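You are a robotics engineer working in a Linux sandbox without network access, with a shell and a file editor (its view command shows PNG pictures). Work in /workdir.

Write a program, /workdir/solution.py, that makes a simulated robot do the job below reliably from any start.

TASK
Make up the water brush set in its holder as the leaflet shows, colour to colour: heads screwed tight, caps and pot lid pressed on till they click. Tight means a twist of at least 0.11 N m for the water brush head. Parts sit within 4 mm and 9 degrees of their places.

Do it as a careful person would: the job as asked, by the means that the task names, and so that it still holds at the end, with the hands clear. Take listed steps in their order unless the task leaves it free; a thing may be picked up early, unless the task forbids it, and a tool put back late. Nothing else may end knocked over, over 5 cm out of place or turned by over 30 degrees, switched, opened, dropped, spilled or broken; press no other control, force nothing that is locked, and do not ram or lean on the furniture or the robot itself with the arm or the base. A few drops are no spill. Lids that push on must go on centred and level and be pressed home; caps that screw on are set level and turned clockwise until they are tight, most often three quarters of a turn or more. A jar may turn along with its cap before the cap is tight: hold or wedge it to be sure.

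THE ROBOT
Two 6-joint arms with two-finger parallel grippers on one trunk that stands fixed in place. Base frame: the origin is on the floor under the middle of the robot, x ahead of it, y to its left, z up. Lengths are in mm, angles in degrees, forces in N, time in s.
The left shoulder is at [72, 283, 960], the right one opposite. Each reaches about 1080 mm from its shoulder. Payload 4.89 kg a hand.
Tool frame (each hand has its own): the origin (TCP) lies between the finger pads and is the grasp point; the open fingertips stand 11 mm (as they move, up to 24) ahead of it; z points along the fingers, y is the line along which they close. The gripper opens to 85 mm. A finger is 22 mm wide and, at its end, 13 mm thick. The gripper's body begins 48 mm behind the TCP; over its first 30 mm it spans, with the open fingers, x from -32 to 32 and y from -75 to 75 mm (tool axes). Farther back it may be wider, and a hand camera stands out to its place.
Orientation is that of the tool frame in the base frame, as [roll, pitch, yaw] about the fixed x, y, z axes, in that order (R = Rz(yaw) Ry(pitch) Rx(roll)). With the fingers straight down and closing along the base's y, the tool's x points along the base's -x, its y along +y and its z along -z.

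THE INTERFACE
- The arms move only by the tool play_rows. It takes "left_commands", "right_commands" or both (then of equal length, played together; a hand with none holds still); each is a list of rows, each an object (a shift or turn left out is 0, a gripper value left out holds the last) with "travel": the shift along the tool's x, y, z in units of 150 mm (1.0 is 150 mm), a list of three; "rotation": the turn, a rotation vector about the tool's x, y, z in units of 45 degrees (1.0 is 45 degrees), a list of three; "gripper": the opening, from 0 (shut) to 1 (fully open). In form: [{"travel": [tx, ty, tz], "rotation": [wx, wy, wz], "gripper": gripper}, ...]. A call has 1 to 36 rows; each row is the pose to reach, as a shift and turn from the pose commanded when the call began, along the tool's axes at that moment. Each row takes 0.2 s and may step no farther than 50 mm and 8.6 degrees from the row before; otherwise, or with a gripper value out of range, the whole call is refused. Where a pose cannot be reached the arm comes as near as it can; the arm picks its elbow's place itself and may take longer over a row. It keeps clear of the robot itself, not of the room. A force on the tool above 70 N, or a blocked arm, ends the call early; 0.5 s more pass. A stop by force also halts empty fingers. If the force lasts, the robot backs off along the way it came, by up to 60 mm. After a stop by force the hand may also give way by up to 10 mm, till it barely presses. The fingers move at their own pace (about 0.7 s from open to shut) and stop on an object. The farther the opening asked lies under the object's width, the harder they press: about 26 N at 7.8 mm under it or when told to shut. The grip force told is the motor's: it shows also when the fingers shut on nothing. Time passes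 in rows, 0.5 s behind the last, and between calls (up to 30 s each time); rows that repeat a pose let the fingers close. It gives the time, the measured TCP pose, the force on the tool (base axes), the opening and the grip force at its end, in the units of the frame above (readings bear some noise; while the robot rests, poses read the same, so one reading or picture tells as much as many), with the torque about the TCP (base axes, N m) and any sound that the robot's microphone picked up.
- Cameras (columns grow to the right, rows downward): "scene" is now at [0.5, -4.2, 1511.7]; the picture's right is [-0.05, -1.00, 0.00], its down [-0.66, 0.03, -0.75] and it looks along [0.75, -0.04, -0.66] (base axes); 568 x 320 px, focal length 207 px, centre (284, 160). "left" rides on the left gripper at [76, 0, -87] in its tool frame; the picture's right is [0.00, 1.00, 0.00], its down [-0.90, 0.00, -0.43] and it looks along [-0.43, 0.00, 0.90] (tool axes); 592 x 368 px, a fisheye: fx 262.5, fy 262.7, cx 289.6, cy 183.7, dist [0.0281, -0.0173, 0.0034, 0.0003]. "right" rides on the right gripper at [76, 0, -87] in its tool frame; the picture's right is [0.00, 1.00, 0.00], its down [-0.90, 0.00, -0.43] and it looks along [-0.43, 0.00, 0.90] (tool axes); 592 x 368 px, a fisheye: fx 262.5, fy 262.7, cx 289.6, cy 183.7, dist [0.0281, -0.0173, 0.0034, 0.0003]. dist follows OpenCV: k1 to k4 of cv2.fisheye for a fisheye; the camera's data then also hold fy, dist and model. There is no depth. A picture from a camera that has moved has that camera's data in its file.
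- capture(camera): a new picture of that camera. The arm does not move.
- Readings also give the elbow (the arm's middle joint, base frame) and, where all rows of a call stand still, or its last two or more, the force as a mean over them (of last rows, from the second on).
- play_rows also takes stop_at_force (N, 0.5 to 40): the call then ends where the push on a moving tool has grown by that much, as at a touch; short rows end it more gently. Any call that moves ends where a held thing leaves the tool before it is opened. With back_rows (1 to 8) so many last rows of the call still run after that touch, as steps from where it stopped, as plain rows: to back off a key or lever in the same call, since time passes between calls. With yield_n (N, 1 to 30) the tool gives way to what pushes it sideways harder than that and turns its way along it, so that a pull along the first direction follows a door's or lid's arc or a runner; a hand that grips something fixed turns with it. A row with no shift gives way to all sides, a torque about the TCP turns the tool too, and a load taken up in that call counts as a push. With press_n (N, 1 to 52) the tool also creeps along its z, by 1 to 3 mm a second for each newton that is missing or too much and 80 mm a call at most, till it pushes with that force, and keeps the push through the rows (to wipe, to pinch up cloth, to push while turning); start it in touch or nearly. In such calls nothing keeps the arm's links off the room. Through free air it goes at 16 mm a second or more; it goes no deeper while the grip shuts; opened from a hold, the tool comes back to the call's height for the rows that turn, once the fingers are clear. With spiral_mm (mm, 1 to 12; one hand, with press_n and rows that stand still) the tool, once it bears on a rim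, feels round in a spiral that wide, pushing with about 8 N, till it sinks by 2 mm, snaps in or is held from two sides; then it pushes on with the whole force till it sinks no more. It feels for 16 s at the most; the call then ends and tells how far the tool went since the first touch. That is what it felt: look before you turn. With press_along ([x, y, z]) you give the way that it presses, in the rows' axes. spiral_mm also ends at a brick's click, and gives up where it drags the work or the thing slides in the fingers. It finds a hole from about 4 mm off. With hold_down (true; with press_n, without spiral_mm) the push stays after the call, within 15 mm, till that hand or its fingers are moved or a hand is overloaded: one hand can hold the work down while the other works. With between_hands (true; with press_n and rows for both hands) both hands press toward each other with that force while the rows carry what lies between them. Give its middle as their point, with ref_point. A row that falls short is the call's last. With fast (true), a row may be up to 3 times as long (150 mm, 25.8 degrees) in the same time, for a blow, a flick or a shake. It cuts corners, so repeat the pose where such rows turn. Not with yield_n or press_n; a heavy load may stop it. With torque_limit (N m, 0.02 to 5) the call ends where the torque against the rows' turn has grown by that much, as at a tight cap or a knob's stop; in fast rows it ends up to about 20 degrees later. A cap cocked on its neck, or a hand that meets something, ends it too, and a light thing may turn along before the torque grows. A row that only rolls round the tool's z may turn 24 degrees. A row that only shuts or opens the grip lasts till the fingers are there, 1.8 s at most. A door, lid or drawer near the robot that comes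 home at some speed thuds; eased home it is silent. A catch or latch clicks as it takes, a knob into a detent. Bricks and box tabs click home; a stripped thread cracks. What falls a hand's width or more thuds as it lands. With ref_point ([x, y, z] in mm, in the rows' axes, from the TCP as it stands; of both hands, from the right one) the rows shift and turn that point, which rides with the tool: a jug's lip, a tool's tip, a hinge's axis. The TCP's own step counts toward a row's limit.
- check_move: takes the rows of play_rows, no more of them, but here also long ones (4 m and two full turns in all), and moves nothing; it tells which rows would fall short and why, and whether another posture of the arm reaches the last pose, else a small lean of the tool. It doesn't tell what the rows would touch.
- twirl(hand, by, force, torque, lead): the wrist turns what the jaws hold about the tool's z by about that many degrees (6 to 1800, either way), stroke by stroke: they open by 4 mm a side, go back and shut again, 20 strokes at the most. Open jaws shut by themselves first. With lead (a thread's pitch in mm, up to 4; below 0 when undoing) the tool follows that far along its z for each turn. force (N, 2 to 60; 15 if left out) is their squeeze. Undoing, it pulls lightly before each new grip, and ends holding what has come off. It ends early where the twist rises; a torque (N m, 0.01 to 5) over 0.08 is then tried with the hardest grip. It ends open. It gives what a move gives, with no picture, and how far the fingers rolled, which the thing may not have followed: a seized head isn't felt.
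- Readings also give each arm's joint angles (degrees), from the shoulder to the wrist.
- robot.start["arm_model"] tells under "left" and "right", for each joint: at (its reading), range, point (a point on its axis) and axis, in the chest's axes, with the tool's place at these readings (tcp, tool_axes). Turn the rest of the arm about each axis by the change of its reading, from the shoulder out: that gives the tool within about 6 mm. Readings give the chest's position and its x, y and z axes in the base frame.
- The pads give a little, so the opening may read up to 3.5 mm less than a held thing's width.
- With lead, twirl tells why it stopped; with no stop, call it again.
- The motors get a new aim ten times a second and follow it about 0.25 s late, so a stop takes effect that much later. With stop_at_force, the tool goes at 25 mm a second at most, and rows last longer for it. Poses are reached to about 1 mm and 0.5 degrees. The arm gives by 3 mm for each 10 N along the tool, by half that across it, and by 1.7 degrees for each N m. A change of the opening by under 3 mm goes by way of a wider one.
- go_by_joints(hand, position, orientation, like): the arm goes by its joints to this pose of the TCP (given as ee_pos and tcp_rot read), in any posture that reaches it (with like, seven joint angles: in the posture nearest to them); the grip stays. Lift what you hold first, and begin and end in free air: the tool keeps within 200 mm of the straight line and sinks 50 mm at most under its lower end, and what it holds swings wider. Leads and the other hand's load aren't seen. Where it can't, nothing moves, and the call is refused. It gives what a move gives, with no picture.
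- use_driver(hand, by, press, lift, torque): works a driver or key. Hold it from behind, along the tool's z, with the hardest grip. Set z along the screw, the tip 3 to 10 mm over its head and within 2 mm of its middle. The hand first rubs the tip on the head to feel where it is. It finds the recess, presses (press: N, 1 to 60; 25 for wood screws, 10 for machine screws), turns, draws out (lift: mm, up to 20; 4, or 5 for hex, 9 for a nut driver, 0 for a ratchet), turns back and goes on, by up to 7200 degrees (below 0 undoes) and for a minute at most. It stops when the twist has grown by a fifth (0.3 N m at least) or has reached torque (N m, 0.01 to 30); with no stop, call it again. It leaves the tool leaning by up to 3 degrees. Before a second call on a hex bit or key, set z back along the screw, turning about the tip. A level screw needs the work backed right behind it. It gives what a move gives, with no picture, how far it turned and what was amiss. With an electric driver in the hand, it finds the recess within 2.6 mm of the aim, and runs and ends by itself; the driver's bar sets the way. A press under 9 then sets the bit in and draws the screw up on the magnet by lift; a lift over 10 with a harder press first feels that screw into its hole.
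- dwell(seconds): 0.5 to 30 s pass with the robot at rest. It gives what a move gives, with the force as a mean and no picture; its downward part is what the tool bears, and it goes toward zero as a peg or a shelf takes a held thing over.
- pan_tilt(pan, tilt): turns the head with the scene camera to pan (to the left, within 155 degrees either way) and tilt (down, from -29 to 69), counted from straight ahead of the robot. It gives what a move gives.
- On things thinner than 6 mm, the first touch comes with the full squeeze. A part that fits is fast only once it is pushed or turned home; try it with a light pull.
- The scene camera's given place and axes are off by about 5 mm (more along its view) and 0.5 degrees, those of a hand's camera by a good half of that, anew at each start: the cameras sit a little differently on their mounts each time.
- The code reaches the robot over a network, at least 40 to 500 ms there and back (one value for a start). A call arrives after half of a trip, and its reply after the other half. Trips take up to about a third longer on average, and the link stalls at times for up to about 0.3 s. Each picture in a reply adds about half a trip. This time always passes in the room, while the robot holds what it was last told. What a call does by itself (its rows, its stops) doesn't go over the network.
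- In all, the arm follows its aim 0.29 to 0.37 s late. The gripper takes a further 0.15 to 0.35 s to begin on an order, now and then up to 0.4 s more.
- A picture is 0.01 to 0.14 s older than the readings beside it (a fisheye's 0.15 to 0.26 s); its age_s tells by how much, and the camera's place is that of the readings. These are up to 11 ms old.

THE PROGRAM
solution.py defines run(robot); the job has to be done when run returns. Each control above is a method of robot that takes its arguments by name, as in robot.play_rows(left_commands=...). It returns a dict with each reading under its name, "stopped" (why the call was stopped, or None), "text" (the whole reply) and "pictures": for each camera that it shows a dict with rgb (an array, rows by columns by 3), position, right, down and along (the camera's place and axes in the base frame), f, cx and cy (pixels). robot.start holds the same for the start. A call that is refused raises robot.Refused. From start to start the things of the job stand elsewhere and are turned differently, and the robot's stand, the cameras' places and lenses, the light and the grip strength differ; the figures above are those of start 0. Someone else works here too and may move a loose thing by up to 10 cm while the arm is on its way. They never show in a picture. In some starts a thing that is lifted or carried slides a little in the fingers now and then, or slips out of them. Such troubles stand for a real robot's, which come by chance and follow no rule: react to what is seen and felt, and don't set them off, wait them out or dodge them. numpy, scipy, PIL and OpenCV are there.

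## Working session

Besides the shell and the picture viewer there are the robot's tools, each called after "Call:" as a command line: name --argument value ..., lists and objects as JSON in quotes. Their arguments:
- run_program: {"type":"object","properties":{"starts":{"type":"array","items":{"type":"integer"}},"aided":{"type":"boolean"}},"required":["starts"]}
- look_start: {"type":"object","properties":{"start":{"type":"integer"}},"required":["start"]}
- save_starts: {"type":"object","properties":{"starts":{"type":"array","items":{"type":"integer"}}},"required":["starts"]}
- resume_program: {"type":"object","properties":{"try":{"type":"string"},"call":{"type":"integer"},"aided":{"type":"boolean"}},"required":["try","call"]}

Start 0 reads:
time: 0.0
left_ee_pos: [676.5, 340.7, 1024.0]
left_tcp_rot: [180.0, 0.0, -180.0]
left_wrist_force: [0.4, 0.1, 0.7]
left_moment: [0.0, -0.01, 0.01]
left_finger_gap: 85.1
left_gripper_force: 0.1
left_joint angles: [-5.1, 17.5, 0.0, 87.2, 104.7, 90.0, -5.1]
left_elbow: [188.0, 423.4, 1365.3]
right_ee_pos: [680.9, -225.8, 1027.0]
right_tcp_rot: [-180.0, 0.0, 180.0]
right_wrist_force: [-0.5, 0.1, 0.7]
right_moment: [-0.01, -0.02, 0.0]
right_finger_gap: 85.1
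right_gripper_force: 0.1
right_joint angles: [5.5, 21.3, 0.0, 81.5, 102.8, 90.0, 5.5]
right_elbow: [211.8, -395.3, 1355.6]
chest position: [-0.1, 0.0, 960.0]
chest axes: [[1.0, 0.0, 0.0], [0.0, 1.0, 0.0], [0.0, 0.0, 1.0]]
head pan, tilt: [-2.8, 41.6]
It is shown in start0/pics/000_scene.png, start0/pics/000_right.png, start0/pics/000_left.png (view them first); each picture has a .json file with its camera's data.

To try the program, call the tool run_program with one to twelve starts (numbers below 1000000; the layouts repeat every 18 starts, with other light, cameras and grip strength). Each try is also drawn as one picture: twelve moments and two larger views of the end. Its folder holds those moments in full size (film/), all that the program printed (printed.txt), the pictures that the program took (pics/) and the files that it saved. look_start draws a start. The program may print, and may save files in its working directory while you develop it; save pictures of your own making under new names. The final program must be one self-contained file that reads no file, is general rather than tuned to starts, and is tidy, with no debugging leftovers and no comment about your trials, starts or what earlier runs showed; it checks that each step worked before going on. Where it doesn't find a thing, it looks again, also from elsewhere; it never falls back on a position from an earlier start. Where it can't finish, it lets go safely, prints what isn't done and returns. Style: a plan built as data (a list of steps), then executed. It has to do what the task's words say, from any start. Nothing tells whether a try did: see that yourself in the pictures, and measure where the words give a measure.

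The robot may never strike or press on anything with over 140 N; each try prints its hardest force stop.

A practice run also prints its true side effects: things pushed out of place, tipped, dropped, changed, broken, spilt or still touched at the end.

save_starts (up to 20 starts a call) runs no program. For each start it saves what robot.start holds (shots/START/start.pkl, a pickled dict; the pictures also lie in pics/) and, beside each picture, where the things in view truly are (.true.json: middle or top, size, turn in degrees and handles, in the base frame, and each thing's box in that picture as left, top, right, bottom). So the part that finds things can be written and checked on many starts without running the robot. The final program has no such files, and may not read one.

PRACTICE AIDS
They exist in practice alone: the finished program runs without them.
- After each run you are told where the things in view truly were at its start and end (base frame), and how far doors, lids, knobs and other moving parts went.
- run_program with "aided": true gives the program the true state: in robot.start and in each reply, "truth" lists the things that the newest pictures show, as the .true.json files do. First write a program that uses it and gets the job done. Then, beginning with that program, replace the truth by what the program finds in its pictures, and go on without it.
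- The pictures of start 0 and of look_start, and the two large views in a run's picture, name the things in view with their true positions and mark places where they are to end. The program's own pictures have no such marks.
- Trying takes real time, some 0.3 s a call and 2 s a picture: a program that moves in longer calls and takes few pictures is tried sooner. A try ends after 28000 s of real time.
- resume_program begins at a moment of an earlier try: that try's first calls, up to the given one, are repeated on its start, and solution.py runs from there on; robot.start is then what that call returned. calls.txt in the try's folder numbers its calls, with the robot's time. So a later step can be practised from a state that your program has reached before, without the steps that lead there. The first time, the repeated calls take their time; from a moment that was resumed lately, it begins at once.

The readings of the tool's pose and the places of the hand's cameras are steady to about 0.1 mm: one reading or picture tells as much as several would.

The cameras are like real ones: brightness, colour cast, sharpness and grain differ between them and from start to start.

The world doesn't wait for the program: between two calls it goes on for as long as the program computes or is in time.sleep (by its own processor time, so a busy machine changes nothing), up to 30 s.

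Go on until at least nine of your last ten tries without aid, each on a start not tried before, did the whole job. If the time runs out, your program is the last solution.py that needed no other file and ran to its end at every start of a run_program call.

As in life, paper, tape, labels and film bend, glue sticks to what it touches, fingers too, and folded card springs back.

```bash
cd /workdir; ls -laR . | head -50; cat start0/pics/*.json; nproc; python3 -V
```

```text
.:
total 16
drwxr-xr-x  4 agent agent 4096 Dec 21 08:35 .
drwxr-xr-x 22 root  root  4096 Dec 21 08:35 ..
drwxr-xr-x  2 agent agent 4096 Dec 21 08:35 pics
drwxr-xr-x  3 agent agent 4096 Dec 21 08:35 start0

./pics:
total 8
drwxr-xr-x 2 agent agent 4096 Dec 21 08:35 .
drwxr-xr-x 4 agent agent 4096 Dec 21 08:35 ..

./start0:
total 12
drwxr-xr-x 3 agent agent 4096 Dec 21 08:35 .
drwxr-xr-x 4 agent agent 4096 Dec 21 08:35 ..
drwxr-xr-x 2 agent agent 4096 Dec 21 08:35 pics

./start0/pics:
total 868
drwxr-xr-x 2 agent agent   4096 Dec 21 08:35 .
drwxr-xr-x 3 agent agent   4096 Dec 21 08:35 ..
-rw-r--r-- 1 agent agent    269 Jan  1  1970 000_left.json
-rw-r--r-- 1 agent agent 319063 Jan  1  1970 000_left.png
-rw-r--r-- 1 agent agent    270 Jan  1  1970 000_right.json
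-rw-r--r-- 1 agent agent 300801 Jan  1  1970 000_right.png
-rw-r--r-- 1 agent agent    192 Jan  1  1970 000_scene.json
-rw-r--r-- 1 agent agent 242798 Jan  1  1970 000_scene.png
{"position": [599.3, 341.3, 1110.6], "right": [-0.0016, 1.0, -0.0002], "down": [0.9024, 0.0016, 0.4307], "along": [0.4307, 0.0006, -0.9024], "f": 262.5, "cx": 289.6, "cy": 183.7, "fy": 262.7, "dist": [0.0281, -0.0173, 0.0034, 0.0003], "model": "fisheye", "age_s": 0.21}{"position": [604.3, -226.5, 1113.3], "right": [-0.0011, 1.0, -0.0001], "down": [0.9026, 0.001, 0.4304], "along": [0.4304, 0.0004, -0.9026], "f": 262.5, "cx": 289.6, "cy": 183.7, "fy": 262.7, "dist": [0.0281, -0.0173, 0.0034, 0.0003], "model": "fisheye", "age_s": 0.195}{"position": [0.5, -4.2, 1511.7], "right": [-0.0483, -0.9988, 0.0], "down": [-0.6629, 0.032, -0.748], "along": [0.7471, -0.0361, -0.6637], "f": 207.1, "cx": 284.0, "cy": 160.0, "age_s": 0.034}2
Python 3.13.15
```

View /workdir/start0/pics/000_scene.png

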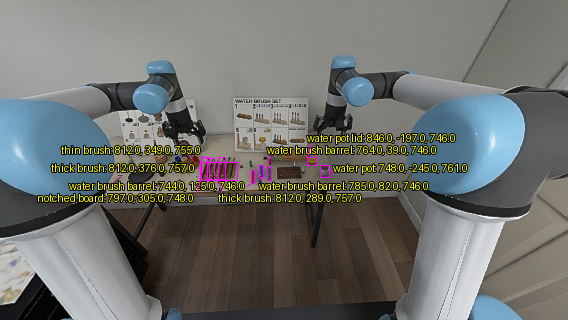

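View /workdir/start0/pics/000_right.png

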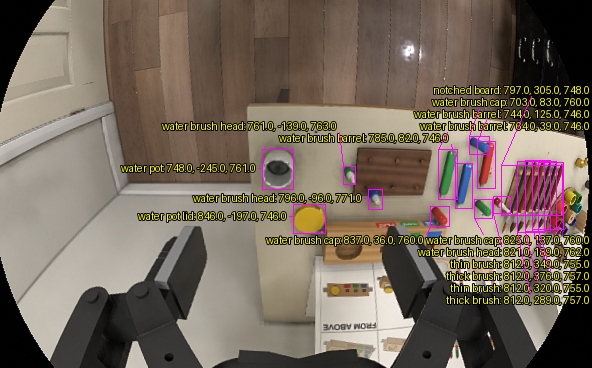

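View /workdir/start0/pics/000_left.png

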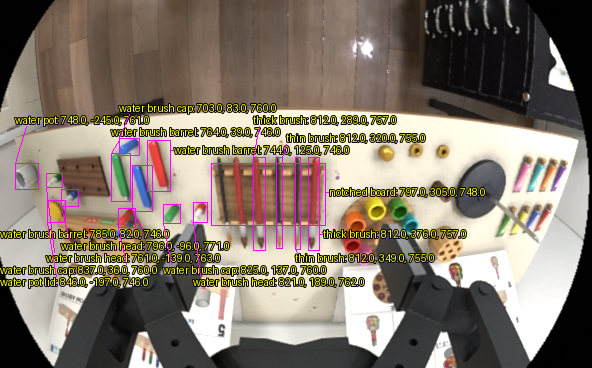

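Call:
save_starts --starts '[0,1,2,3,4,5,6,7,8,9,10,11,12,13,14,15,16,17]'

```text
shots/0: start.pkl, pics/000_scene.true.json, pics/000_right.true.json, pics/000_left.true.json
shots/1: start.pkl, pics/000_scene.true.json, pics/000_right.true.json, pics/000_left.true.json
shots/2: start.pkl, pics/000_scene.true.json, pics/000_right.true.json, pics/000_left.true.json
shots/3: start.pkl, pics/000_scene.true.json, pics/000_right.true.json, pics/000_left.true.json
shots/4: start.pkl, pics/000_scene.true.json, pics/000_right.true.json, pics/000_left.true.json
shots/5: start.pkl, pics/000_scene.true.json, pics/000_right.true.json, pics/000_left.true.json
shots/6: start.pkl, pics/000_scene.true.json, pics/000_right.true.json, pics/000_left.true.json
shots/7: start.pkl, pics/000_scene.true.json, pics/000_right.true.json, pics/000_left.true.json
shots/8: start.pkl, pics/000_scene.true.json, pics/000_right.true.json, pics/000_left.true.json
shots/9: start.pkl, pics/000_scene.true.json, pics/000_right.true.json, pics/000_left.true.json
shots/10: start.pkl, pics/000_scene.true.json, pics/000_right.true.json, pics/000_left.true.json
shots/11: start.pkl, pics/000_scene.true.json, pics/000_right.true.json, pics/000_left.true.json
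shots/12: start.pkl, pics/000_scene.true.json, pics/000_right.true.json, pics/000_left.true.json
shots/13: start.pkl, pics/000_scene.true.json, pics/000_right.true.json, pics/000_left.true.json
shots/14: start.pkl, pics/000_scene.true.json, pics/000_right.true.json, pics/000_left.true.json
shots/15: start.pkl, pics/000_scene.true.json, pics/000_right.true.json, pics/000_left.true.json
shots/16: start.pkl, pics/000_scene.true.json, pics/000_right.true.json, pics/000_left.true.json
shots/17: start.pkl, pics/000_scene.true.json, pics/000_right.true.json, pics/000_left.true.json
```

Call:
look_start --start 1

```text
time: 0.0
left_ee_pos: [526.5, 192.1, 1023.1]
left_tcp_rot: [180.0, 0.0, 180.0]
left_wrist_force: [0.0, -0.4, 0.1]
left_moment: [-0.03, 0.01, -0.01]
left_finger_gap: 85.1
left_gripper_force: 0.0
left_joint angles: [11.1, 3.8, 0.0, 103.9, 107.6, 90.0, 11.1]
left_elbow: [86.1, 408.0, 1385.3]
right_ee_pos: [661.2, -398.8, 1026.9]
right_tcp_rot: [-179.9, 0.0, 180.0]
right_wrist_force: [0.2, -1.0, -0.4]
right_moment: [0.0, 0.04, 0.0]
right_finger_gap: 85.3
right_gripper_force: 0.1
right_joint angles: [-10.8, 14.7, 0.0, 90.4, 105.1, 90.1, -10.8]
right_elbow: [166.7, -432.1, 1372.0]
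chest position: [0.0, -0.1, 960.0]
chest axes: [[1.0, 0.0, 0.0], [0.0, 1.0, 0.0], [0.0, 0.0, 1.0]]
head pan, tilt: [-8.3, 43.5]
pictures: runs/002_start1/pics/000_scene.png, runs/002_start1/pics/000_right.png, runs/002_start1/pics/000_left.png
```

```bash
cd /workdir; ls shots/0 shots/0/pics; cat shots/0/pics/000_right.true.json; echo; cat shots/0/pics/000_left.true.json; echo; python3 -c "
import pickle
s=pickle.load(open('shots/0/start.pkl','rb'))
for k,v in s.items():
    if k=='pictures':
        for c,p in v.items(): print(c,{a:(b if a!='rgb' else b.shape) for a,b in p.items()})
    else: print(k,v)
"
```

```text
shots/0:
pics
start.pkl

shots/0/pics:
000_left.json
000_left.png
000_left.true.json
000_right.json
000_right.png
000_right.true.json
000_scene.json
000_scene.png
000_scene.true.json
{"time_s": 0.0, "things": [{"name": "water brush barrel", "centre": [785.0, 82.0, 746.0], "size": [17.0, 12.0, 86.0], "yaw": -86.0, "tilt": 90, "foot_top_z": [740.0, 752.0], "box": [455, 163, 472, 208]}, {"name": "water brush barrel", "centre": [764.0, 39.0, 746.0], "size": [17.0, 12.0, 86.0], "yaw": -90.0, "tilt": 90, "foot_top_z": [740.0, 752.0], "box": [438, 149, 457, 199]}, {"name": "water brush barrel", "centre": [744.0, 125.0, 746.0], "size": [17.0, 12.0, 86.0], "yaw": -85.0, "tilt": 90, "foot_top_z": [740.0, 752.0], "box": [477, 141, 495, 188]}, {"name": "water pot", "centre": [748.0, -245.0, 761.0], "size": [44.0, 44.0, 42.0], "yaw": 0.0, "tilt": 0, "foot_top_z": [740.0, 782.0], "box": [262, 149, 293, 189]}, {"name": "water brush head", "centre": [796.0, -96.0, 771.0], "size": [16.0, 16.0, 47.0], "yaw": -117.0, "tilt": 0, "foot_top_z": [748.0, 795.0], "box": [368, 189, 382, 209]}, {"name": "water brush cap", "centre": [703.0, 83.0, 760.0], "size": [16.0, 16.0, 41.0],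 "yaw": -149.0, "tilt": 0, "foot_top_z": [740.0, 781.0], "box": [469, 136, 489, 154]}, {"name": "water brush head", "centre": [761.0, -139.0, 763.0], "size": [16.0, 16.0, 47.0], "yaw": -145.0, "tilt": 0, "foot_top_z": [740.0, 787.0], "box": [343, 166, 355, 184]}, {"name": "water brush cap", "centre": [825.0, 137.0, 760.0], "size": [16.0, 16.0, 41.0], "yaw": -136.0, "tilt": 0, "foot_top_z": [740.0, 781.0], "box": [474, 199, 492, 218]}, {"name": "water brush head", "centre": [821.0, 189.0, 762.0], "size": [16.0, 16.0, 45.0], "yaw": 118.0, "tilt": 0, "foot_top_z": [740.0, 785.0], "box": [493, 196, 510, 213]}, {"name": "water brush cap", "centre": [837.0, 36.0, 760.0], "size": [16.0, 16.0, 41.0], "yaw": 121.0, "tilt": 0, "foot_top_z": [740.0, 781.0], "box": [430, 206, 449, 226]}, {"name": "water pot lid", "centre": [846.0, -197.0, 746.0], "size": [51.0, 51.0, 11.0], "yaw": -129.0, "tilt": 0, "foot_top_z": [740.0, 751.0], "box": [293, 204, 325, 233]}, {"name": "thin brush", "centre": [812.0, 349.0, 755.0], "size": [7.0, 7.0, 170.0], "yaw": -90.0, "tilt": 90, "foot_top_z": [751.0, 760.0], "box": [532, 161, 556, 229]}, {"name": "thick brush", "centre": [812.0, 376.0, 757.0], "size": [12.0, 12.0, 170.0], "yaw": -90.0, "tilt": 90, "foot_top_z": [750.0, 765.0], "box": [538, 162, 563, 229]}, {"name": "thin brush", "centre": [812.0, 320.0, 755.0], "size": [7.0, 7.0, 170.0], "yaw": -90.0, "tilt": 90, "foot_top_z": [751.0, 760.0], "box": [525, 160, 550, 231]}, {"name": "thick brush", "centre": [812.0, 289.0, 757.0], "size": [12.0, 12.0, 170.0], "yaw": -90.0, "tilt": 90, "foot_top_z": [750.0, 765.0], "box": [517, 161, 544, 232]}, {"name": "notched board", "centre": [797.0, 305.0, 748.0], "size": [172.0, 110.0, 17.0], "yaw": -90.0, "tilt": 0, "foot_top_z": [740.0, 757.0], "box": [501, 165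, 562, 215]}]}
{"time_s": 0.0, "things": [{"name": "water brush barrel", "centre": [785.0, 82.0, 746.0], "size": [17.0, 12.0, 86.0], "yaw": -86.0, "tilt": 90, "foot_top_z": [740.0, 752.0], "box": [132, 165, 152, 211]}, {"name": "water brush barrel", "centre": [764.0, 39.0, 746.0], "size": [17.0, 12.0, 86.0], "yaw": -90.0, "tilt": 90, "foot_top_z": [740.0, 752.0], "box": [111, 153, 130, 201]}, {"name": "water brush barrel", "centre": [744.0, 125.0, 746.0], "size": [17.0, 12.0, 86.0], "yaw": -85.0, "tilt": 90, "foot_top_z": [740.0, 752.0], "box": [147, 140, 170, 191]}, {"name": "water pot", "centre": [748.0, -245.0, 761.0], "size": [44.0, 44.0, 42.0], "yaw": 0.0, "tilt": 0, "foot_top_z": [740.0, 782.0], "box": [15, 163, 38, 189]}, {"name": "water brush head", "centre": [796.0, -96.0, 771.0], "size": [16.0, 16.0, 47.0], "yaw": -117.0, "tilt": 0, "foot_top_z": [748.0, 795.0], "box": [61, 189, 78, 206]}, {"name": "water brush cap", "centre": [703.0, 83.0, 760.0], "size": [16.0, 16.0, 41.0], "yaw": -149.0, "tilt": 0, "foot_top_z": [740.0, 781.0], "box": [119, 138, 139, 155]}, {"name": "water brush head", "centre": [761.0, -139.0, 763.0], "size": [16.0, 16.0, 47.0], "yaw": -145.0, "tilt": 0, "foot_top_z": [740.0, 787.0], "box": [46, 173, 62, 187]}, {"name": "water brush cap", "centre": [825.0, 137.0, 760.0], "size": [16.0, 16.0, 41.0], "yaw": -136.0, "tilt": 0, "foot_top_z": [740.0, 781.0], "box": [163, 204, 180, 223]}, {"name": "water brush head", "centre": [821.0, 189.0, 762.0], "size": [16.0, 16.0, 45.0], "yaw": 118.0, "tilt": 0, "foot_top_z": [740.0, 785.0], "box": [193, 202, 207, 222]}, {"name": "water brush cap", "centre": [837.0, 36.0, 760.0], "size": [16.0, 16.0, 41.0], "yaw": 121.0, "tilt": 0, "foot_top_z": [740.0, 781.0], "box": [118, 208, 135, 227]}, {"name": "water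 pot lid", "centre": [846.0, -197.0, 746.0], "size": [51.0, 51.0, 11.0], "yaw": -129.0, "tilt": 0, "foot_top_z": [740.0, 751.0], "box": [47, 200, 65, 222]}, {"name": "thin brush", "centre": [812.0, 349.0, 755.0], "size": [7.0, 7.0, 170.0], "yaw": -90.0, "tilt": 90, "foot_top_z": [751.0, 760.0], "box": [295, 157, 300, 249]}, {"name": "thick brush", "centre": [812.0, 376.0, 757.0], "size": [12.0, 12.0, 170.0], "yaw": -90.0, "tilt": 90, "foot_top_z": [750.0, 765.0], "box": [308, 157, 319, 250]}, {"name": "thin brush", "centre": [812.0, 320.0, 755.0], "size": [7.0, 7.0, 170.0], "yaw": -90.0, "tilt": 90, "foot_top_z": [751.0, 760.0], "box": [276, 157, 282, 248]}, {"name": "thick brush", "centre": [812.0, 289.0, 757.0], "size": [12.0, 12.0, 170.0], "yaw": -90.0, "tilt": 90, "foot_top_z": [750.0, 765.0], "box": [253, 157, 265, 250]}, {"name": "notched board", "centre": [797.0, 305.0, 748.0], "size": [172.0, 110.0, 17.0], "yaw": -90.0, "tilt": 0, "foot_top_z": [740.0, 757.0], "box": [211, 163, 325, 225]}]}
stopped None
text time: 0.0
left_ee_pos: [676.5, 340.7, 1024.0]
left_tcp_rot: [180.0, 0.0, -180.0]
left_wrist_force: [0.4, 0.1, 0.7]
left_moment: [0.0, -0.01, 0.01]
left_finger_gap: 85.1
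left_gripper_force: 0.1
left_joint angles: [-5.1, 17.5, 0.0, 87.2, 104.7, 90.0, -5.1]
left_elbow: [188.0, 423.4, 1365.3]
right_ee_pos: [680.9, -225.8, 1027.0]
right_tcp_rot: [-180.0, 0.0, 180.0]
right_wrist_force: [-0.5, 0.1, 0.7]
right_moment: [-0.01, -0.02, 0.0]
right_finger_gap: 85.1
right_gripper_force: 0.1
right_joint angles: [5.5, 21.3, 0.0, 81.5, 102.8, 90.0, 5.5]
right_elbow: [211.8, -395.3, 1355.6]
chest position: [-0.1, 0.0, 960.0]
chest axes: [[1.0, 0.0, 0.0], [0.0, 1.0, 0.0], [0.0, 0.0, 1.0]]
head pan, tilt: [-2.8, 41.6]
time 0.0
left_ee_pos [676.5, 340.7, 1024.0]
left_tcp_rot [180.0, 0.0, -180.0]
left_wrist_force [0.4, 0.1, 0.7]
left_moment [0.0, -0.01, 0.01]
left_finger_gap 85.1
left_gripper_force 0.1
left_joint angles [-5.1, 17.5, 0.0, 87.2, 104.7, 90.0, -5.1]
left_elbow [188.0, 423.4, 1365.3]
right_ee_pos [680.9, -225.8, 1027.0]
right_tcp_rot [-180.0, 0.0, 180.0]
right_wrist_force [-0.5, 0.1, 0.7]
right_moment [-0.01, -0.02, 0.0]
right_finger_gap 85.1
right_gripper_force 0.1
right_joint angles [5.5, 21.3, 0.0, 81.5, 102.8, 90.0, 5.5]
right_elbow [211.8, -395.3, 1355.6]
chest position [-0.1, 0.0, 960.0]
chest axes [[1.0, 0.0, 0.0], [0.0, 1.0, 0.0], [0.0, 0.0, 1.0]]
head pan, tilt [-2.8, 41.6]
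scene {'position': array([ 5.0000e-01, -4.2000e+00,  1.5117e+03]), 'right': array([-0.0483, -0.9988,  0.    ]), 'down': array([-0.6629,  0.032 , -0.748 ]), 'along': array([ 0.7471, -0.0361, -0.6637]), 'f': 207.1, 'cx': 284.0, 'cy': 160.0, 'age_s': 0.034, 'rgb': (320, 568, 3)}
right {'position': array([ 604.3, -226.5, 1113.3]), 'right': array([-1.1e-03,  1.0e+00, -1.0e-04]), 'down': array([0.9026, 0.001 , 0.4304]), 'along': array([ 4.304e-01,  4.000e-04, -9.026e-01]), 'f': 262.5, 'cx': 289.6, 'cy': 183.7, 'fy': 262.7, 'dist': array([ 0.0281, -0.0173,  0.0034,  0.0003]), 'model': 'fisheye', 'age_s': 0.195, 'rgb': (368, 592, 3)}
left {'position': array([ 599.3,  341.3, 1110.6]), 'right': array([-1.6e-03,  1.0e+00, -2.0e-04]), 'down': array([0.9024, 0.0016, 0.4307]), 'along': array([ 4.307e-01,  6.000e-04, -9.024e-01]), 'f': 262.5, 'cx': 289.6, 'cy': 183.7, 'fy': 262.7, 'dist': array([ 0.0281, -0.0173,  0.0034,  0.0003]), 'model': 'fisheye', 'age_s': 0.21, 'rgb': (368, 592, 3)}
arm_model {'left': {'at': [-5.12, 17.5, 0.0, 87.17, 104.67, 89.98, -5.12], 'range': [[-170.0, 170.0], [-95.0, 112.0], [0.0, 0.0], [2.0, 164.0], [-66.0, 273.0], [-170.0, 170.0], [-175.0, 175.0]], 'point': [[60.0, 420.0, 0.0], [72.3, 282.5, 0.0], [72.3, 282.5, 0.0], [187.9, 424.4, 405.3], [565.6, 458.3, 306.1], [576.9, 331.8, 306.1], [676.6, 340.7, 206.1]], 'axis': [[0.0, 0.0, -1.0], [-0.0893, 0.996, 0.0], [0.0, 0.0, 0.0], [-0.0893, 0.996, 0.0], [0.0893, -0.996, 0.0], [0.996, 0.0893, 0.0001], [-0.0001, 0.0003, 1.0]], 'slides': [False, False, False, False, False, False, False], 'tcp': [676.6, 340.7, 64.0], 'tool_axes': [[-1.0, 0.0, -0.0001], [0.0, 1.0, -0.0003], [0.0001, -0.0003, -1.0]]}, 'right': {'at': [5.47, 21.31, 0.0, 81.51, 102.82, 90.0, 5.48], 'range': [[-170.0, 170.0], [-95.0, 112.0], [0.0, 0.0],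 [2.0, 164.0], [-66.0, 273.0], [-170.0, 170.0], [-175.0, 175.0]], 'point': [[60.0, -420.0, 0.0], [46.8, -282.6, 0.0], [46.8, -282.6, 0.0], [213.1, -398.3, 395.9], [593.6, -361.8, 308.9], [581.5, -235.4, 308.9], [681.0, -225.9, 208.9]], 'axis': [[0.0, 0.0, 1.0], [-0.0954, 0.9954, 0.0], [0.0, 0.0, 0.0], [-0.0954, 0.9954, 0.0], [0.0954, -0.9954, 0.0], [-0.9954, -0.0954, 0.0], [0.0, -0.0001, -1.0]], 'slides': [False, False, False, False, False, False, False], 'tcp': [681.0, -225.9, 66.9], 'tool_axes': [[-1.0, 0.0, 0.0], [0.0, 1.0, -0.0001], [0.0, -0.0001, -1.0]]}}
```

```bash
cd /workdir; python3 -c "
from PIL import Image
for g in range(3):
    W=Image.new('RGB',(592*3,368*6))
    for i in range(6):
        s=g*6+i
        for j,c in enumerate(['left','scene','right']):
            W.paste(Image.open(f'shots/{s}/pics/000_{c}.png'),(592*j,368*i))
    W.save(f'pics/ov{g}.png')
"
```

```text
(no output)
```

View /workdir/pics/ov0.png

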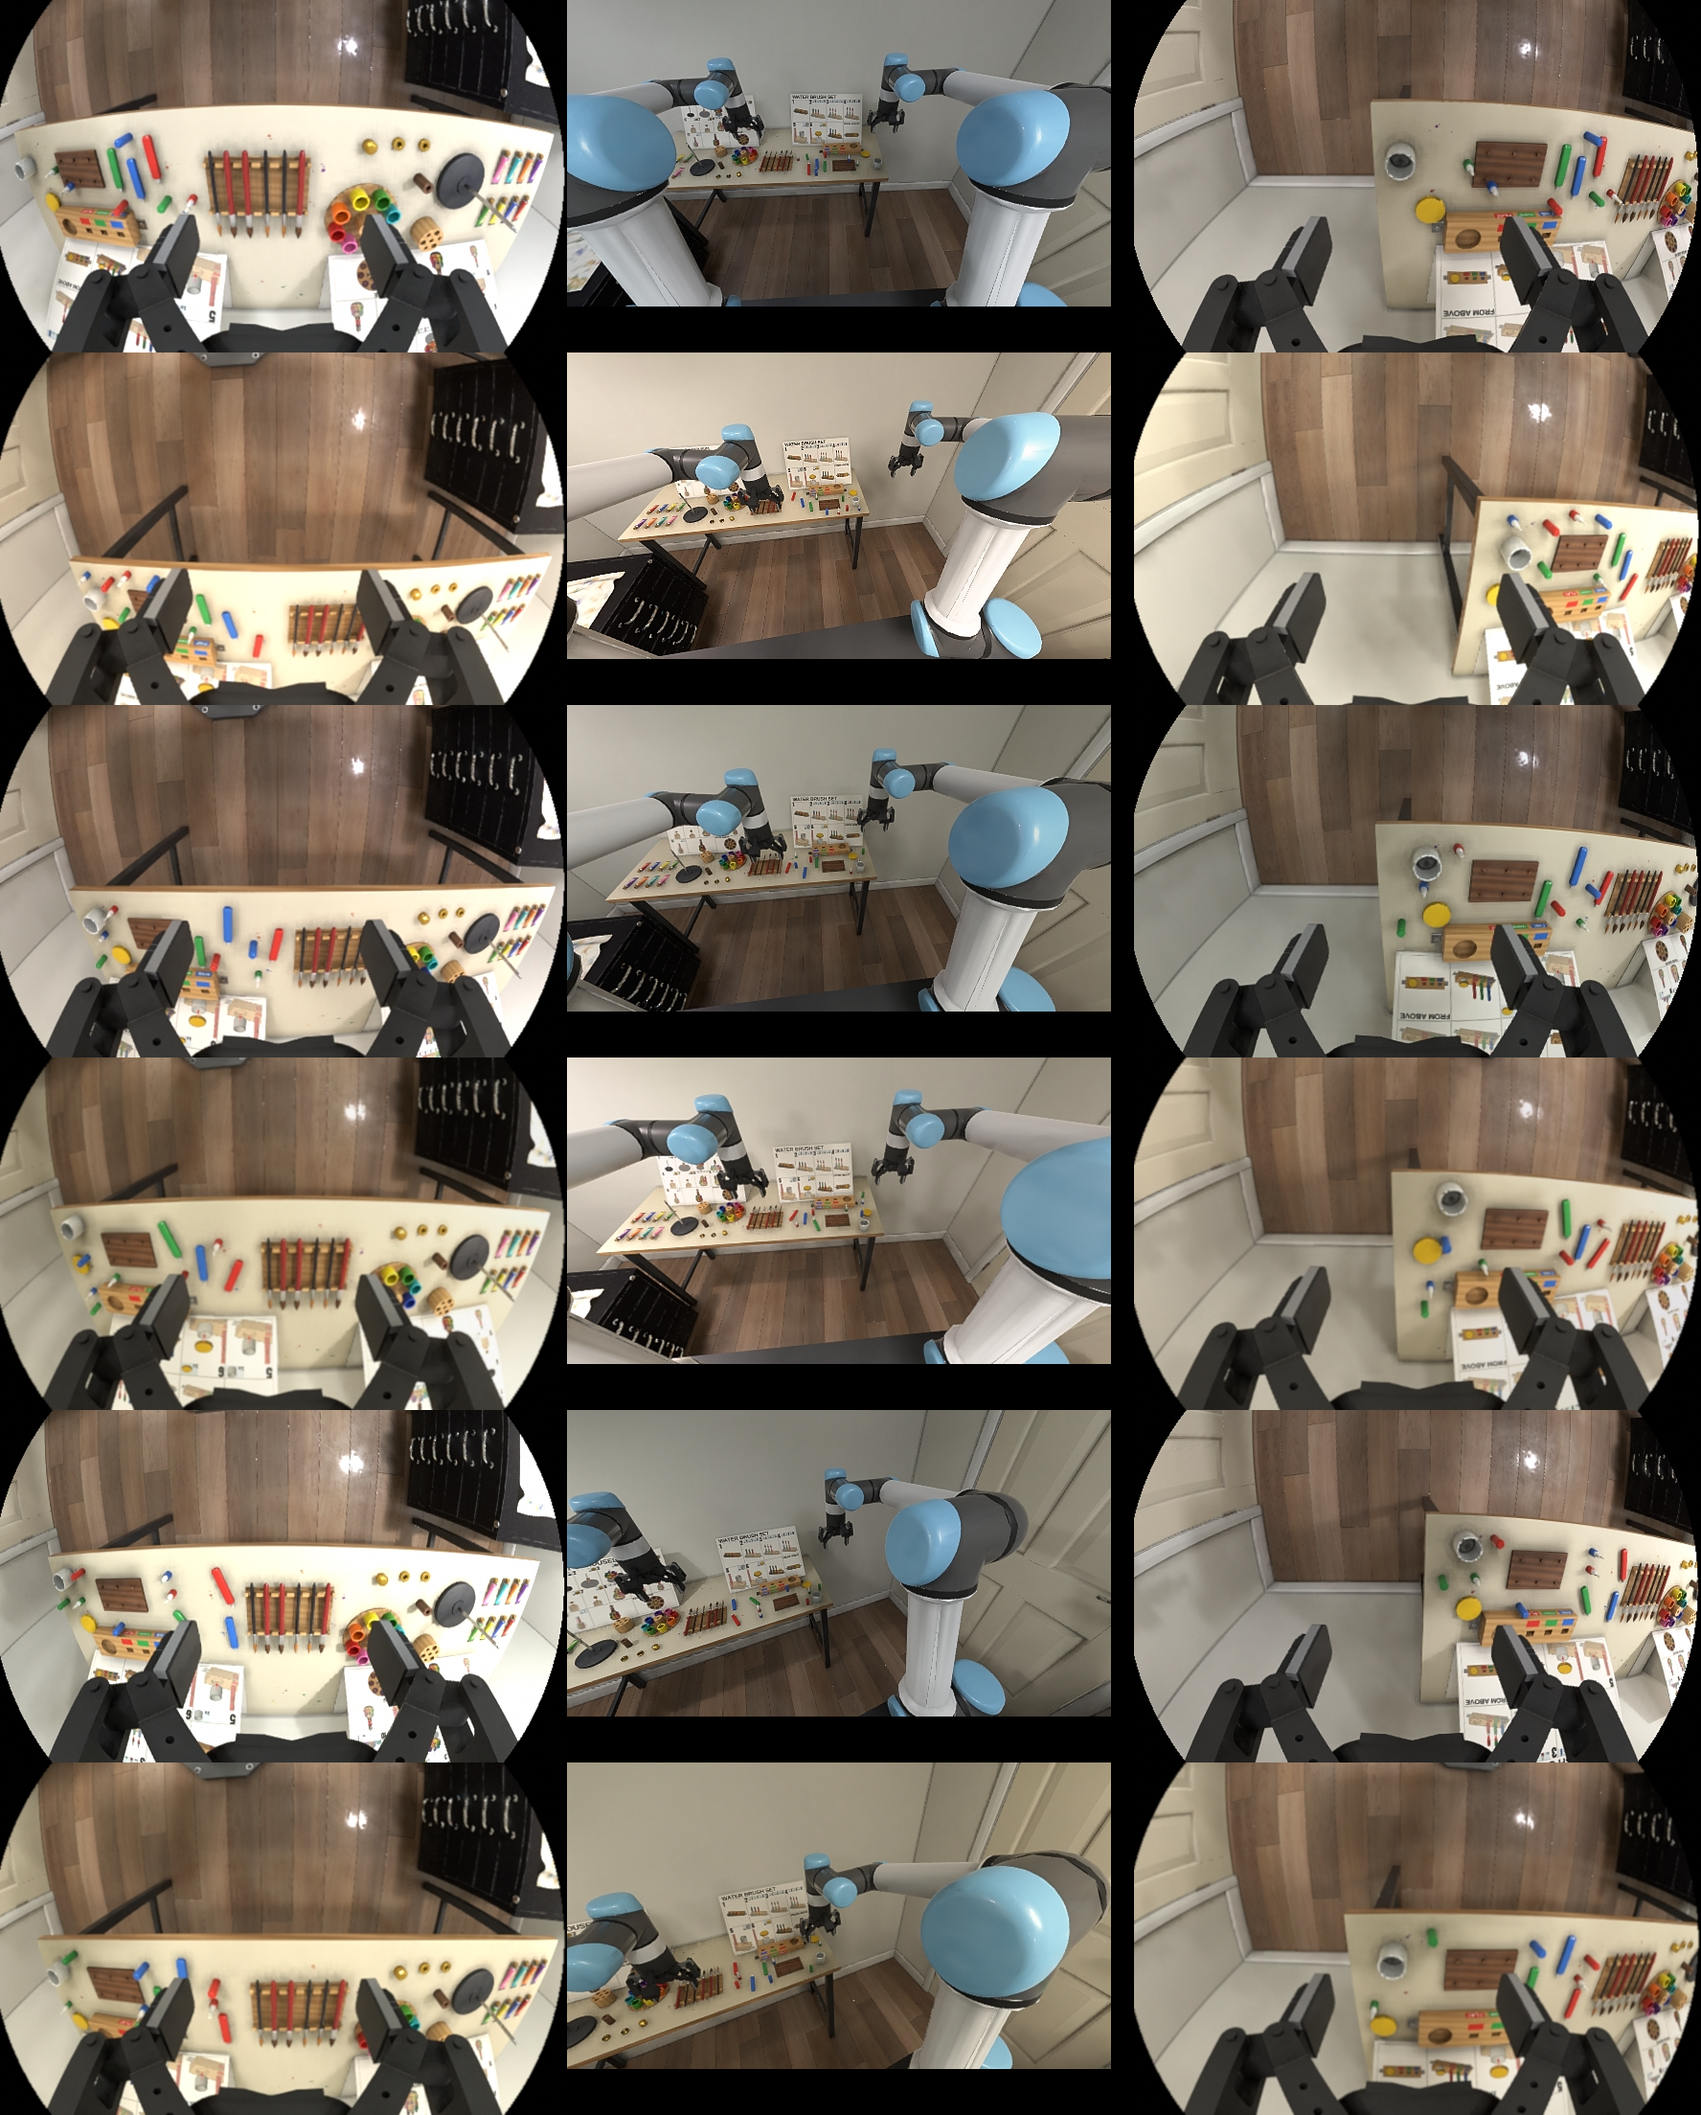

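```bash
cd /workdir; python3 -c "
import json,pickle
for s in range(18):
    seen={}
    for c in ['left','right','scene']:
        for t in json.load(open(f'shots/{s}/pics/000_{c}.true.json'))['things']:
            seen[(t['name'],tuple(t['centre']))]=t
    st=pickle.load(open(f'shots/{s}/start.pkl','rb'))
    print('--',s,st['left_ee_pos'],st['right_ee_pos'],st['head pan, tilt'], st['pictures']['right']['f'],st['pictures']['right']['cx'],st['pictures']['right']['cy'])
    o={}
    for k,t in sorted(seen.items()):
        if t['name'] in('thin brush','thick brush'): continue
        o.setdefault(t['name'].replace('water ','').replace('brush ',''),[]).append(tuple(int(x) for x in t['centre'])+((int(t['yaw']),) if 'barrel' in t['name'] or 'board' in t['name'] else ())+((t['tilt'],) if t['tilt'] not in(0,90) or ('barrel' not in t['name'] and t['tilt']) else ()))
    print(o)
"
```

```text
-- 0 [676.5, 340.7, 1024.0] [680.9, -225.8, 1027.0] [-2.8, 41.6] 262.5 289.6 183.7
{'notched board': [(797, 305, 748, -90)], 'barrel': [(744, 125, 746, -85), (764, 39, 746, -90), (785, 82, 746, -86)], 'cap': [(703, 83, 760), (825, 137, 760), (837, 36, 760)], 'head': [(761, -139, 763), (796, -96, 771), (821, 189, 762)], 'pot': [(748, -245, 761)], 'pot lid': [(846, -197, 746)]}
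-- 1 [526.5, 192.1, 1023.1] [661.2, -398.8, 1026.9] [-8.3, 43.5] 262.5 289.6 183.7
{'notched board': [(847, 305, 748, -90)], 'barrel': [(810, 46, 746, -85), (853, 96, 746, -81), (922, 151, 746, -100)], 'cap': [(735, -44, 760), (749, -163, 760), (835, -153, 760)], 'head': [(729, -111, 762), (742, -234, 763), (874, 8, 763)], 'pot': [(795, -223, 761)], 'pot lid': [(899, -229, 746)]}
-- 2 [529.9, 183.1, 1042.4] [655.1, -232.2, 1048.5] [-6.0, 43.2] 262.5 289.6 183.7
{'notched board': [(797, 305, 748, -90)], 'peg board': [(762, -65, 747, -90)], 'barrel': [(732, 91, 746, -95), (780, 181, 746, -101), (802, 25, 746, -94)], 'cap': [(776, 137, 760), (813, 58, 760), (849, -250, 760)], 'head': [(701, -155, 762), (771, -210, 763), (861, 143, 763)], 'pot': [(721, -207, 761)], 'pot lid': [(829, -184, 746)]}
-- 3 [556.7, 247.0, 1066.0] [601.5, -255.0, 1057.6] [-5.1, 44.0] 262.5 289.6 183.7
{'notched board': [(747, 305, 748, -90)], 'barrel': [(689, 44, 746, -71), (741, 101, 746, -92), (770, 160, 746, -114)], 'cap': [(735, -196, 760), (766, 59, 760), (884, -229, 760)], 'head': [(693, 140, 762), (782, -121, 763), (833, -219, 763)], 'pot': [(650, -193, 761)], 'pot lid': [(754, -227, 746)]}
-- 4 [607.0, 283.5, 1087.8] [669.9, -314.7, 1079.2] [-23.2, 36.6] 262.5 289.6 183.7
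{'notched board': [(797, 305, 748, -90)], 'barrel': [(742, 178, 746, -70), (834, 87, 746, -59), (852, 185, 746, -85)], 'cap': [(703, -166, 760), (782, -257, 760), (843, -90, 760)], 'head': [(715, 65, 763), (755, 68, 762), (778, -196, 763)], 'pot': [(712, -219, 761)], 'pot lid': [(845, -200, 746)]}
-- 5 [516.7, 217.2, 1007.0] [557.6, -232.3, 1010.8] [-25.4, 35.9] 262.5 289.6 183.7
{'notched board': [(747, 255, 748, -90)], 'peg board': [(712, -115, 747, -90)], 'barrel': [(687, 50, 746, -94), (750, -12, 746, -91), (808, 112, 746, -89)], 'cap': [(642, -203, 760), (663, -24, 760), (693, 109, 760)], 'head': [(738, 99, 762), (765, -57, 763), (787, -302, 763)], 'pot': [(682, -264, 761)], 'pot lid': [(840, -289, 746)]}
-- 6 [519.1, 211.0, 1053.5] [601.2, -313.4, 1017.7] [-8.0, 44.5] 262.5 289.6 183.7
{'notched board': [(797, 305, 748, -90)], 'peg board': [(794, -63, 747, -94)], 'barrel': [(760, 41, 746, -94), (853, 179, 746, -87), (866, 119, 746, -84)], 'cap': [(724, -260, 760), (774, 96, 760), (785, 135, 760)], 'head': [(731, 120, 763), (766, -82, 771), (809, 27, 762)], 'pot': [(697, -183, 761)], 'pot lid': [(808, -208, 746)]}
-- 7 [512.3, 227.2, 1019.2] [663.7, -276.9, 1028.7] [1.6, 43.6] 262.5 289.6 183.7
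{'notched board': [(797, 355, 748, -90)], 'peg board': [(762, -15, 747, -90)], 'barrel': [(737, 81, 746, -83), (768, 200, 746, -92), (801, 145, 746, -80)], 'cap': [(764, -162, 760), (845, -103, 760), (905, 206, 760)], 'head': [(691, -20, 763), (763, -209, 763), (808, -122, 762)], 'pot': [(692, -155, 761)], 'pot lid': [(828, -205, 746)]}
-- 8 [659.2, 376.9, 1020.9] [643.9, -259.8, 1011.1] [-3.0, 42.7] 262.5 289.6 183.7
{'barrel': [(760, 95, 746, -98), (772, 142, 746, -94), (820, 187, 746, -87)], 'cap': [(729, -15, 768), (849, 130, 760), (879, -209, 760)], 'head': [(691, 52, 762), (720, -108, 763), (742, 211, 763)], 'pot': [(732, -176, 761)], 'pot lid': [(825, -233, 746)]}
-- 9 [537.9, 157.6, 1017.0] [587.5, -305.6, 1019.7] [-3.0, 43.0] 262.5 289.6 183.7
{'notched board': [(797, 305, 748, -90)], 'peg board': [(752, -64, 747, -95)], 'barrel': [(732, 34, 746, -88), (733, 78, 746, -91), (863, 107, 746, -96)], 'cap': [(694, -21, 748, 90), (733, 110, 748, 89), (780, -210, 760)], 'head': [(741, 168, 763), (831, -145, 762), (857, -275, 763)], 'pot': [(718, -198, 761)], 'pot lid': [(834, -208, 746)]}
-- 10 [533.7, 364.3, 1098.0] [590.5, -239.2, 1008.3] [4.9, 45.8] 262.5 289.6 183.7
{'peg board': [(712, 35, 747, -90)], 'barrel': [(687, 141, 746, -89), (694, 191, 746, -98), (773, 260, 746, -99)], 'cap': [(652, -91, 760), (705, -127, 760), (768, 218, 760)], 'head': [(642, 62, 763), (751, -57, 763), (828, 215, 762)], 'pot': [(641, -155, 761)], 'pot lid': [(834, -149, 746)]}
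-- 11 [615.9, 256.2, 1066.2] [510.2, -232.2, 1051.2] [5.0, 44.7] 262.5 289.6 183.7
{'notched board': [(747, 355, 748, -90)], 'barrel': [(698, 201, 746, -112), (733, 124, 746, -108), (812, 188, 746, -89)], 'cap': [(652, 42, 760), (682, -183, 760), (772, -77, 760)], 'head': [(651, 279, 762), (728, -223, 763), (763, -143, 763)], 'pot': [(694, -124, 761)], 'pot lid': [(811, -204, 746)]}
-- 12 [527.9, 378.4, 1020.6] [673.3, -206.0, 1021.0] [-6.4, 46.0] 262.5 289.6 183.7
{'brass knob': [(672, 535, 750)], 'peg board': [(681, -13, 747, -79)], 'barrel': [(703, 211, 746, -114), (710, 144, 746, -87), (737, 87, 746, -90)], 'cap': [(669, -13, 768), (678, 171, 760), (835, -176, 760)], 'head': [(673, 85, 747, 93), (769, 208, 762), (801, 162, 763)], 'pot': [(705, -122, 761)], 'pot lid': [(734, -201, 746)]}
-- 13 [609.2, 235.2, 1077.8] [597.3, -254.2, 1045.7] [4.2, 45.7] 262.5 289.6 183.7
{'peg board': [(777, -107, 747, -72)], 'barrel': [(750, 105, 746, -91), (756, 15, 746, -128), (780, 165, 746, -93)], 'cap': [(794, -189, 748, 89), (841, -7, 760), (871, -252, 760)], 'head': [(687, 222, 763), (691, 47, 762), (831, -223, 763)], 'pot': [(694, -245, 761)], 'pot lid': [(772, -239, 746)]}
-- 14 [584.2, 159.0, 1039.4] [518.3, -213.7, 1085.4] [1.6, 45.0] 262.5 289.6 183.7
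{'notched board': [(797, 255, 748, -90)], 'barrel': [(731, 46, 746, -92), (748, -4, 746, -94), (758, 128, 746, -91)], 'cap': [(714, -81, 748, 90), (813, 47, 760), (850, 48, 760)], 'head': [(813, -251, 763), (879, 112, 763)], 'pot': [(726, -259, 761)], 'pot lid': [(878, -270, 746)]}
-- 15 [503.4, 386.4, 1022.1] [547.5, -120.1, 999.0] [9.0, 42.5] 262.5 289.6 183.7
{'notched board': [(797, 455, 748, -90)], 'peg board': [(762, 85, 747, -90)], 'barrel': [(760, 191, 746, -94), (791, 238, 746, -76), (859, 321, 746, -107)], 'cap': [(816, 182, 760), (842, 127, 760), (896, -92, 760)], 'head': [(690, 77, 763), (774, 337, 763), (785, -9, 762)], 'pot': [(725, -45, 761)], 'pot lid': [(822, -86, 746)]}
-- 16 [558.6, 245.2, 1058.1] [597.8, -175.3, 1070.0] [2.1, 44.0] 262.5 289.6 183.7
{'notched board': [(747, 405, 748, -90)], 'barrel': [(696, 122, 746, -89), (730, 247, 746, -72), (749, 190, 746, -81)], 'cap': [(626, 68, 760), (657, -139, 760), (733, -146, 760)], 'head': [(646, -46, 763), (776, -29, 762), (776, 28, 763)], 'pot': [(696, -70, 761)], 'pot lid': [(785, -146, 746)]}
-- 17 [532.6, 175.0, 1073.6] [640.0, -312.5, 1073.3] [0.9, 44.1] 262.5 289.6 183.7
{'notched board': [(797, 305, 748, -90)], 'peg board': [(782, -85, 747, -73)], 'barrel': [(755, 135, 746, -91), (770, 19, 746, -87), (784, 90, 746, -96)], 'cap': [(693, -75, 760), (712, -191, 760), (932, 227, 760)], 'head': [(694, -12, 763), (723, 78, 762), (827, -8, 747, 93)], 'pot': [(813, -240, 761)], 'pot lid': [(719, -261, 746)]}
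```

```bash
mkdir -p /workdir/dev; cd /workdir; cat > dev/base0.py <<'EOF'
import numpy as np, pickle, time
from scipy.spatial.transform import Rotation as Rot
from PIL import Image
def Rof(rpy): return Rot.from_euler('xyz',rpy,degrees=True).as_matrix()
DOWN=np.diag([-1.,1,-1])
def Rz(a): return Rot.from_euler('z',a,degrees=True).as_matrix()
def Ry(a): return Rot.from_euler('y',a,degrees=True).as_matrix()
def Rx(a): return Rot.from_euler('x',a,degrees=True).as_matrix()
class B:
    def __init__(s,robot):
        s.r=robot; s.last=robot.start; s.n=0
    def pose(s,h): return np.array(s.last[h+'_ee_pos'],float),Rof(s.last[h+'_tcp_rot'])
    def move(s,h,p,R=None,g=None,step=40,**kw):
        p0,R0=s.pose(h)
        if R is None: R=R0
        d=R0.T@(np.array(p,float)-p0); w=Rot.from_matrix(R0.T@R).as_rotvec(degrees=True)
        n=int(max(1,np.ceil(np.linalg.norm(d)/step),np.ceil(np.linalg.norm(w)/8)))
        rows=[]
        for i in range(1,n+1):
            row={'travel':list(d*i/n/150),'rotation':list(w*i/n/45)}
            if g is not None: row['gripper']=g
            rows.append(row)
        s.last=s.r.play_rows(**{h+'_commands':rows},**kw)
        return s.last
    def snap(s,cam,name):
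        o=s.r.capture(camera=cam)
        p=o['pictures'][cam]
        Image.fromarray(p['rgb']).save(name+'.png')
        pickle.dump({'pic':p,'last':{k:v for k,v in s.last.items() if k!='pictures'},'truth':o.get('truth')},open(name+'.pkl','wb'))
        return p
EOF
cat dev/base0.py > solution.py; cat >> solution.py <<'EOF'
def run(robot):
    b=B(robot)
    o=b.move('right',[700,-80,1000],DOWN)
    print(o['text']); print(o.keys(), o['pictures'].keys())
    print(b.r.capture(camera='right').keys())
    b.snap('right','a0')
    b.move('right',[800,-80,1000],Ry(-50)@DOWN); print(b.last['text'])
    b.snap('right','a1')
    b.move('right',[860,-130,960],Ry(-50)@DOWN)
    b.snap('right','a2')
    b.move('right',[860,-10,960],Ry(-50)@DOWN)
    b.snap('right','a3')
    b.move('right',[860,-10,880],Ry(-50)@DOWN)
    b.snap('right','a4')
    b.move('right',[860,-130,880],Ry(-50)@DOWN)
    b.snap('right','a5')
    b.move('right',[820,-70,880],DOWN)
    b.snap('right','a6')
    b.move('right',[800,80,830],DOWN)
    b.snap('right','a7')
    b.move('right',[800,-200,830],DOWN)
    b.snap('right','a8')
EOF
```

```text
(no output)
```

Call:
run_program --starts '[0]' --aided true

```text
start 0: the program ran to its end; ended at 24 s after 19 calls; force stops 0; side effects: none; picture: runs/003_start0/film.png
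truly, at the start (base frame, mm): water brush barrel middle [785.0, 82.0, 746.0], turned -86.0 degrees; water brush barrel middle [764.0, 39.0, 746.0], turned -90.0 degrees; water brush barrel middle [744.0, 125.0, 746.0], turned -85.0 degrees; water pot middle [748.0, -245.0, 761.0], turned 0.0 degrees; water brush head middle [796.0, -96.0, 771.0], turned -117.0 degrees; water brush cap middle [703.0, 83.0, 760.0], turned -149.0 degrees; water brush head middle [761.0, -139.0, 763.0], turned -145.0 degrees; water brush cap middle [825.0, 137.0, 760.0], turned -136.0 degrees; water brush head middle [821.0, 189.0, 762.0], turned 118.0 degrees; water brush cap middle [837.0, 36.0, 760.0], turned 121.0 degrees; water pot lid middle [846.0, -197.0, 746.0], turned -129.0 degrees; thin brush middle [812.0, 349.0, 755.0], turned -90.0 degrees; thick brush middle [812.0, 376.0, 757.0], turned -90.0 degrees; thin brush middle [812.0, 320.0, 755.0], turned -90.0 degrees; thick brush middle [812.0, 289.0, 757.0], turned -90.0 degrees; notched board middle [797.0, 305.0, 748.0], turned -90.0 degrees
truly, at the end (base frame, mm): water brush barrel middle [785.0, 82.0, 746.0], turned -86.0 degrees; water brush barrel middle [764.0, 39.0, 746.0], turned -90.0 degrees; water brush barrel middle [744.0, 125.0, 746.0], turned -85.0 degrees; water pot middle [748.0, -245.0, 761.0], turned 0.0 degrees; water brush head middle [796.0, -96.0, 771.0], turned -117.0 degrees; water brush cap middle [703.0, 83.0, 760.0], turned -149.0 degrees; water brush head middle [761.0, -139.0, 763.0], turned -145.0 degrees; water brush cap middle [825.0, 137.0, 760.0], turned -136.0 degrees; water brush head middle [821.0, 189.0, 762.0], turned 118.0 degrees; water brush cap middle [837.0, 36.0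, 760.0], turned 121.0 degrees; water pot lid middle [846.0, -197.0, 746.0], turned -129.0 degrees; peg board middle [762.0, -65.0, 747.0], turned -90.0 degrees; thin brush middle [812.0, 349.0, 755.0], turned -90.0 degrees; thick brush middle [812.0, 376.0, 757.0], turned -90.0 degrees; thin brush middle [812.0, 320.0, 755.0], turned -90.0 degrees; thick brush middle [812.0, 289.0, 757.0], turned -90.0 degrees
time: 2.4
left_ee_pos: [676.5, 340.9, 1023.9]
left_tcp_rot: [180.0, 0.0, -180.0]
left_wrist_force: [-0.5, -0.5, -0.5]
left_moment: [0.0, -0.06, -0.04]
left_finger_gap: 85.1
left_gripper_force: 0.0
left_joint angles: [-5.1, 17.5, 0.0, 87.2, 104.7, 90.0, -5.1]
left_elbow: [188.0, 423.4, 1365.3]
right_ee_pos: [700.2, -80.0, 996.5]
right_tcp_rot: [-180.0, 0.0, 180.0]
right_wrist_force: [-0.6, 0.4, -0.2]
right_moment: [0.0, -0.02, -0.01]
right_finger_gap: 85.1
right_gripper_force: 0.1
right_joint angles: [17.3, 32.5, 0.0, 69.2, 101.8, 90.0, 17.3]
right_elbow: [275.8, -346.9, 1320.4]
right joints allow a turn about the tool's z of: [150.0, -190.0]
chest position: [-0.1, 0.0, 960.0]
chest axes: [[1.0, 0.0, 0.0], [0.0, 1.0, 0.0], [0.0, 0.0, 1.0]]
head pan, tilt: [-2.8, 41.6]
dict_keys(['stopped', 'text', 'time', 'left_ee_pos', 'left_tcp_rot', 'left_wrist_force', 'left_moment', 'left_finger_gap', 'left_gripper_force', 'left_joint angles', 'left_elbow', 'right_ee_pos', 'right_tcp_rot', 'right_wrist_force', 'right_moment', 'right_finger_gap', 'right_gripper_force', 'right_joint angles', 'right_elbow', "right joints allow a turn about the tool's z of", 'chest position', 'chest axes', 'head pan, tilt', 'truth', 'pictures']) dict_keys([])
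dict_keys(['stopped', 'text', 'taken', 'truth', 'pictures'])
time: 5.0
left_ee_pos: [676.5, 340.9, 1024.0]
left_tcp_rot: [180.0, 0.0, -180.0]
left_wrist_force: [-0.4, -0.1, 0.6]
left_moment: [0.0, -0.01, -0.01]
left_finger_gap: 85.1
left_gripper_force: 0.2
left_joint angles: [-5.1, 17.5, 0.0, 87.2, 104.7, 90.0, -5.1]
left_elbow: [188.0, 423.4, 1365.3]
right_ee_pos: [800.0, -81.3, 1004.9]
right_tcp_rot: [-179.7, 49.7, -179.7]
right_wrist_force: [-0.5, -0.3, -0.7]
right_moment: [0.01, 0.02, 0.01]
right_finger_gap: 85.1
right_gripper_force: 0.1
right_joint angles: [19.5, 35.3, 0.0, 88.9, 172.1, 104.7, 12.7]
right_elbow: [289.2, -333.1, 1305.4]
right joints allow a turn about the tool's z of: [160.0, -180.0]
chest position: [-0.1, 0.0, 960.0]
chest axes: [[1.0, 0.0, 0.0], [0.0, 1.0, 0.0], [0.0, 0.0, 1.0]]
head pan, tilt: [-2.8, 41.6]
```

```bash
cd /workdir/runs/003_start0; ls -R . | head -60; cat calls.txt; python3 -c "
from PIL import Image
W=Image.new('RGB',(592*3,368*3))
for i in range(9):
    W.paste(Image.open(f'a{i}.png'),(592*(i%3),368*(i//3)))
W.save('/workdir/pics/t.png')
"
```

```text
.:
a0.pkl
a0.png
a1.pkl
a1.png
a2.pkl
a2.png
a3.pkl
a3.png
a4.pkl
a4.png
a5.pkl
a5.png
a6.pkl
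a6.png
a7.pkl
a7.png
a8.pkl
a8.png
calls.txt
film
film.png
pics
printed.txt
solution.py

./film:
00_0s.png
01_0s.png
02_5s.png
03_5s.png
04_12s.png
05_12s.png
06_18s.png
07_18s.png
08_23s.png
09_23s.png
10_24s.png
11_24s.png

./pics:
000_left.json
000_left.png
000_right.json
000_right.png
000_scene.json
000_scene.png
002_right.json
002_right.png
003_right.json
003_right.png
005_right.json
005_right.png
008_right.json
008_right.png
010_right.json
010_right.png
013_right.json
013_right.png
015_right.json
1 2.4 s play_rows
2 2.5 s capture
3 2.6 s capture
4 5.0 s play_rows
5 5.1 s capture
6 7.4 s play_rows
7 7.5 s capture
8 9.9 s play_rows
9 10.0 s capture
10 12.2 s play_rows
11 12.3 s capture
12 14.7 s play_rows
13 14.8 s capture
14 18.0 s play_rows
15 18.1 s capture
16 20.1 s play_rows
17 20.2 s capture
18 23.4 s play_rows
19 23.4 s capture
```

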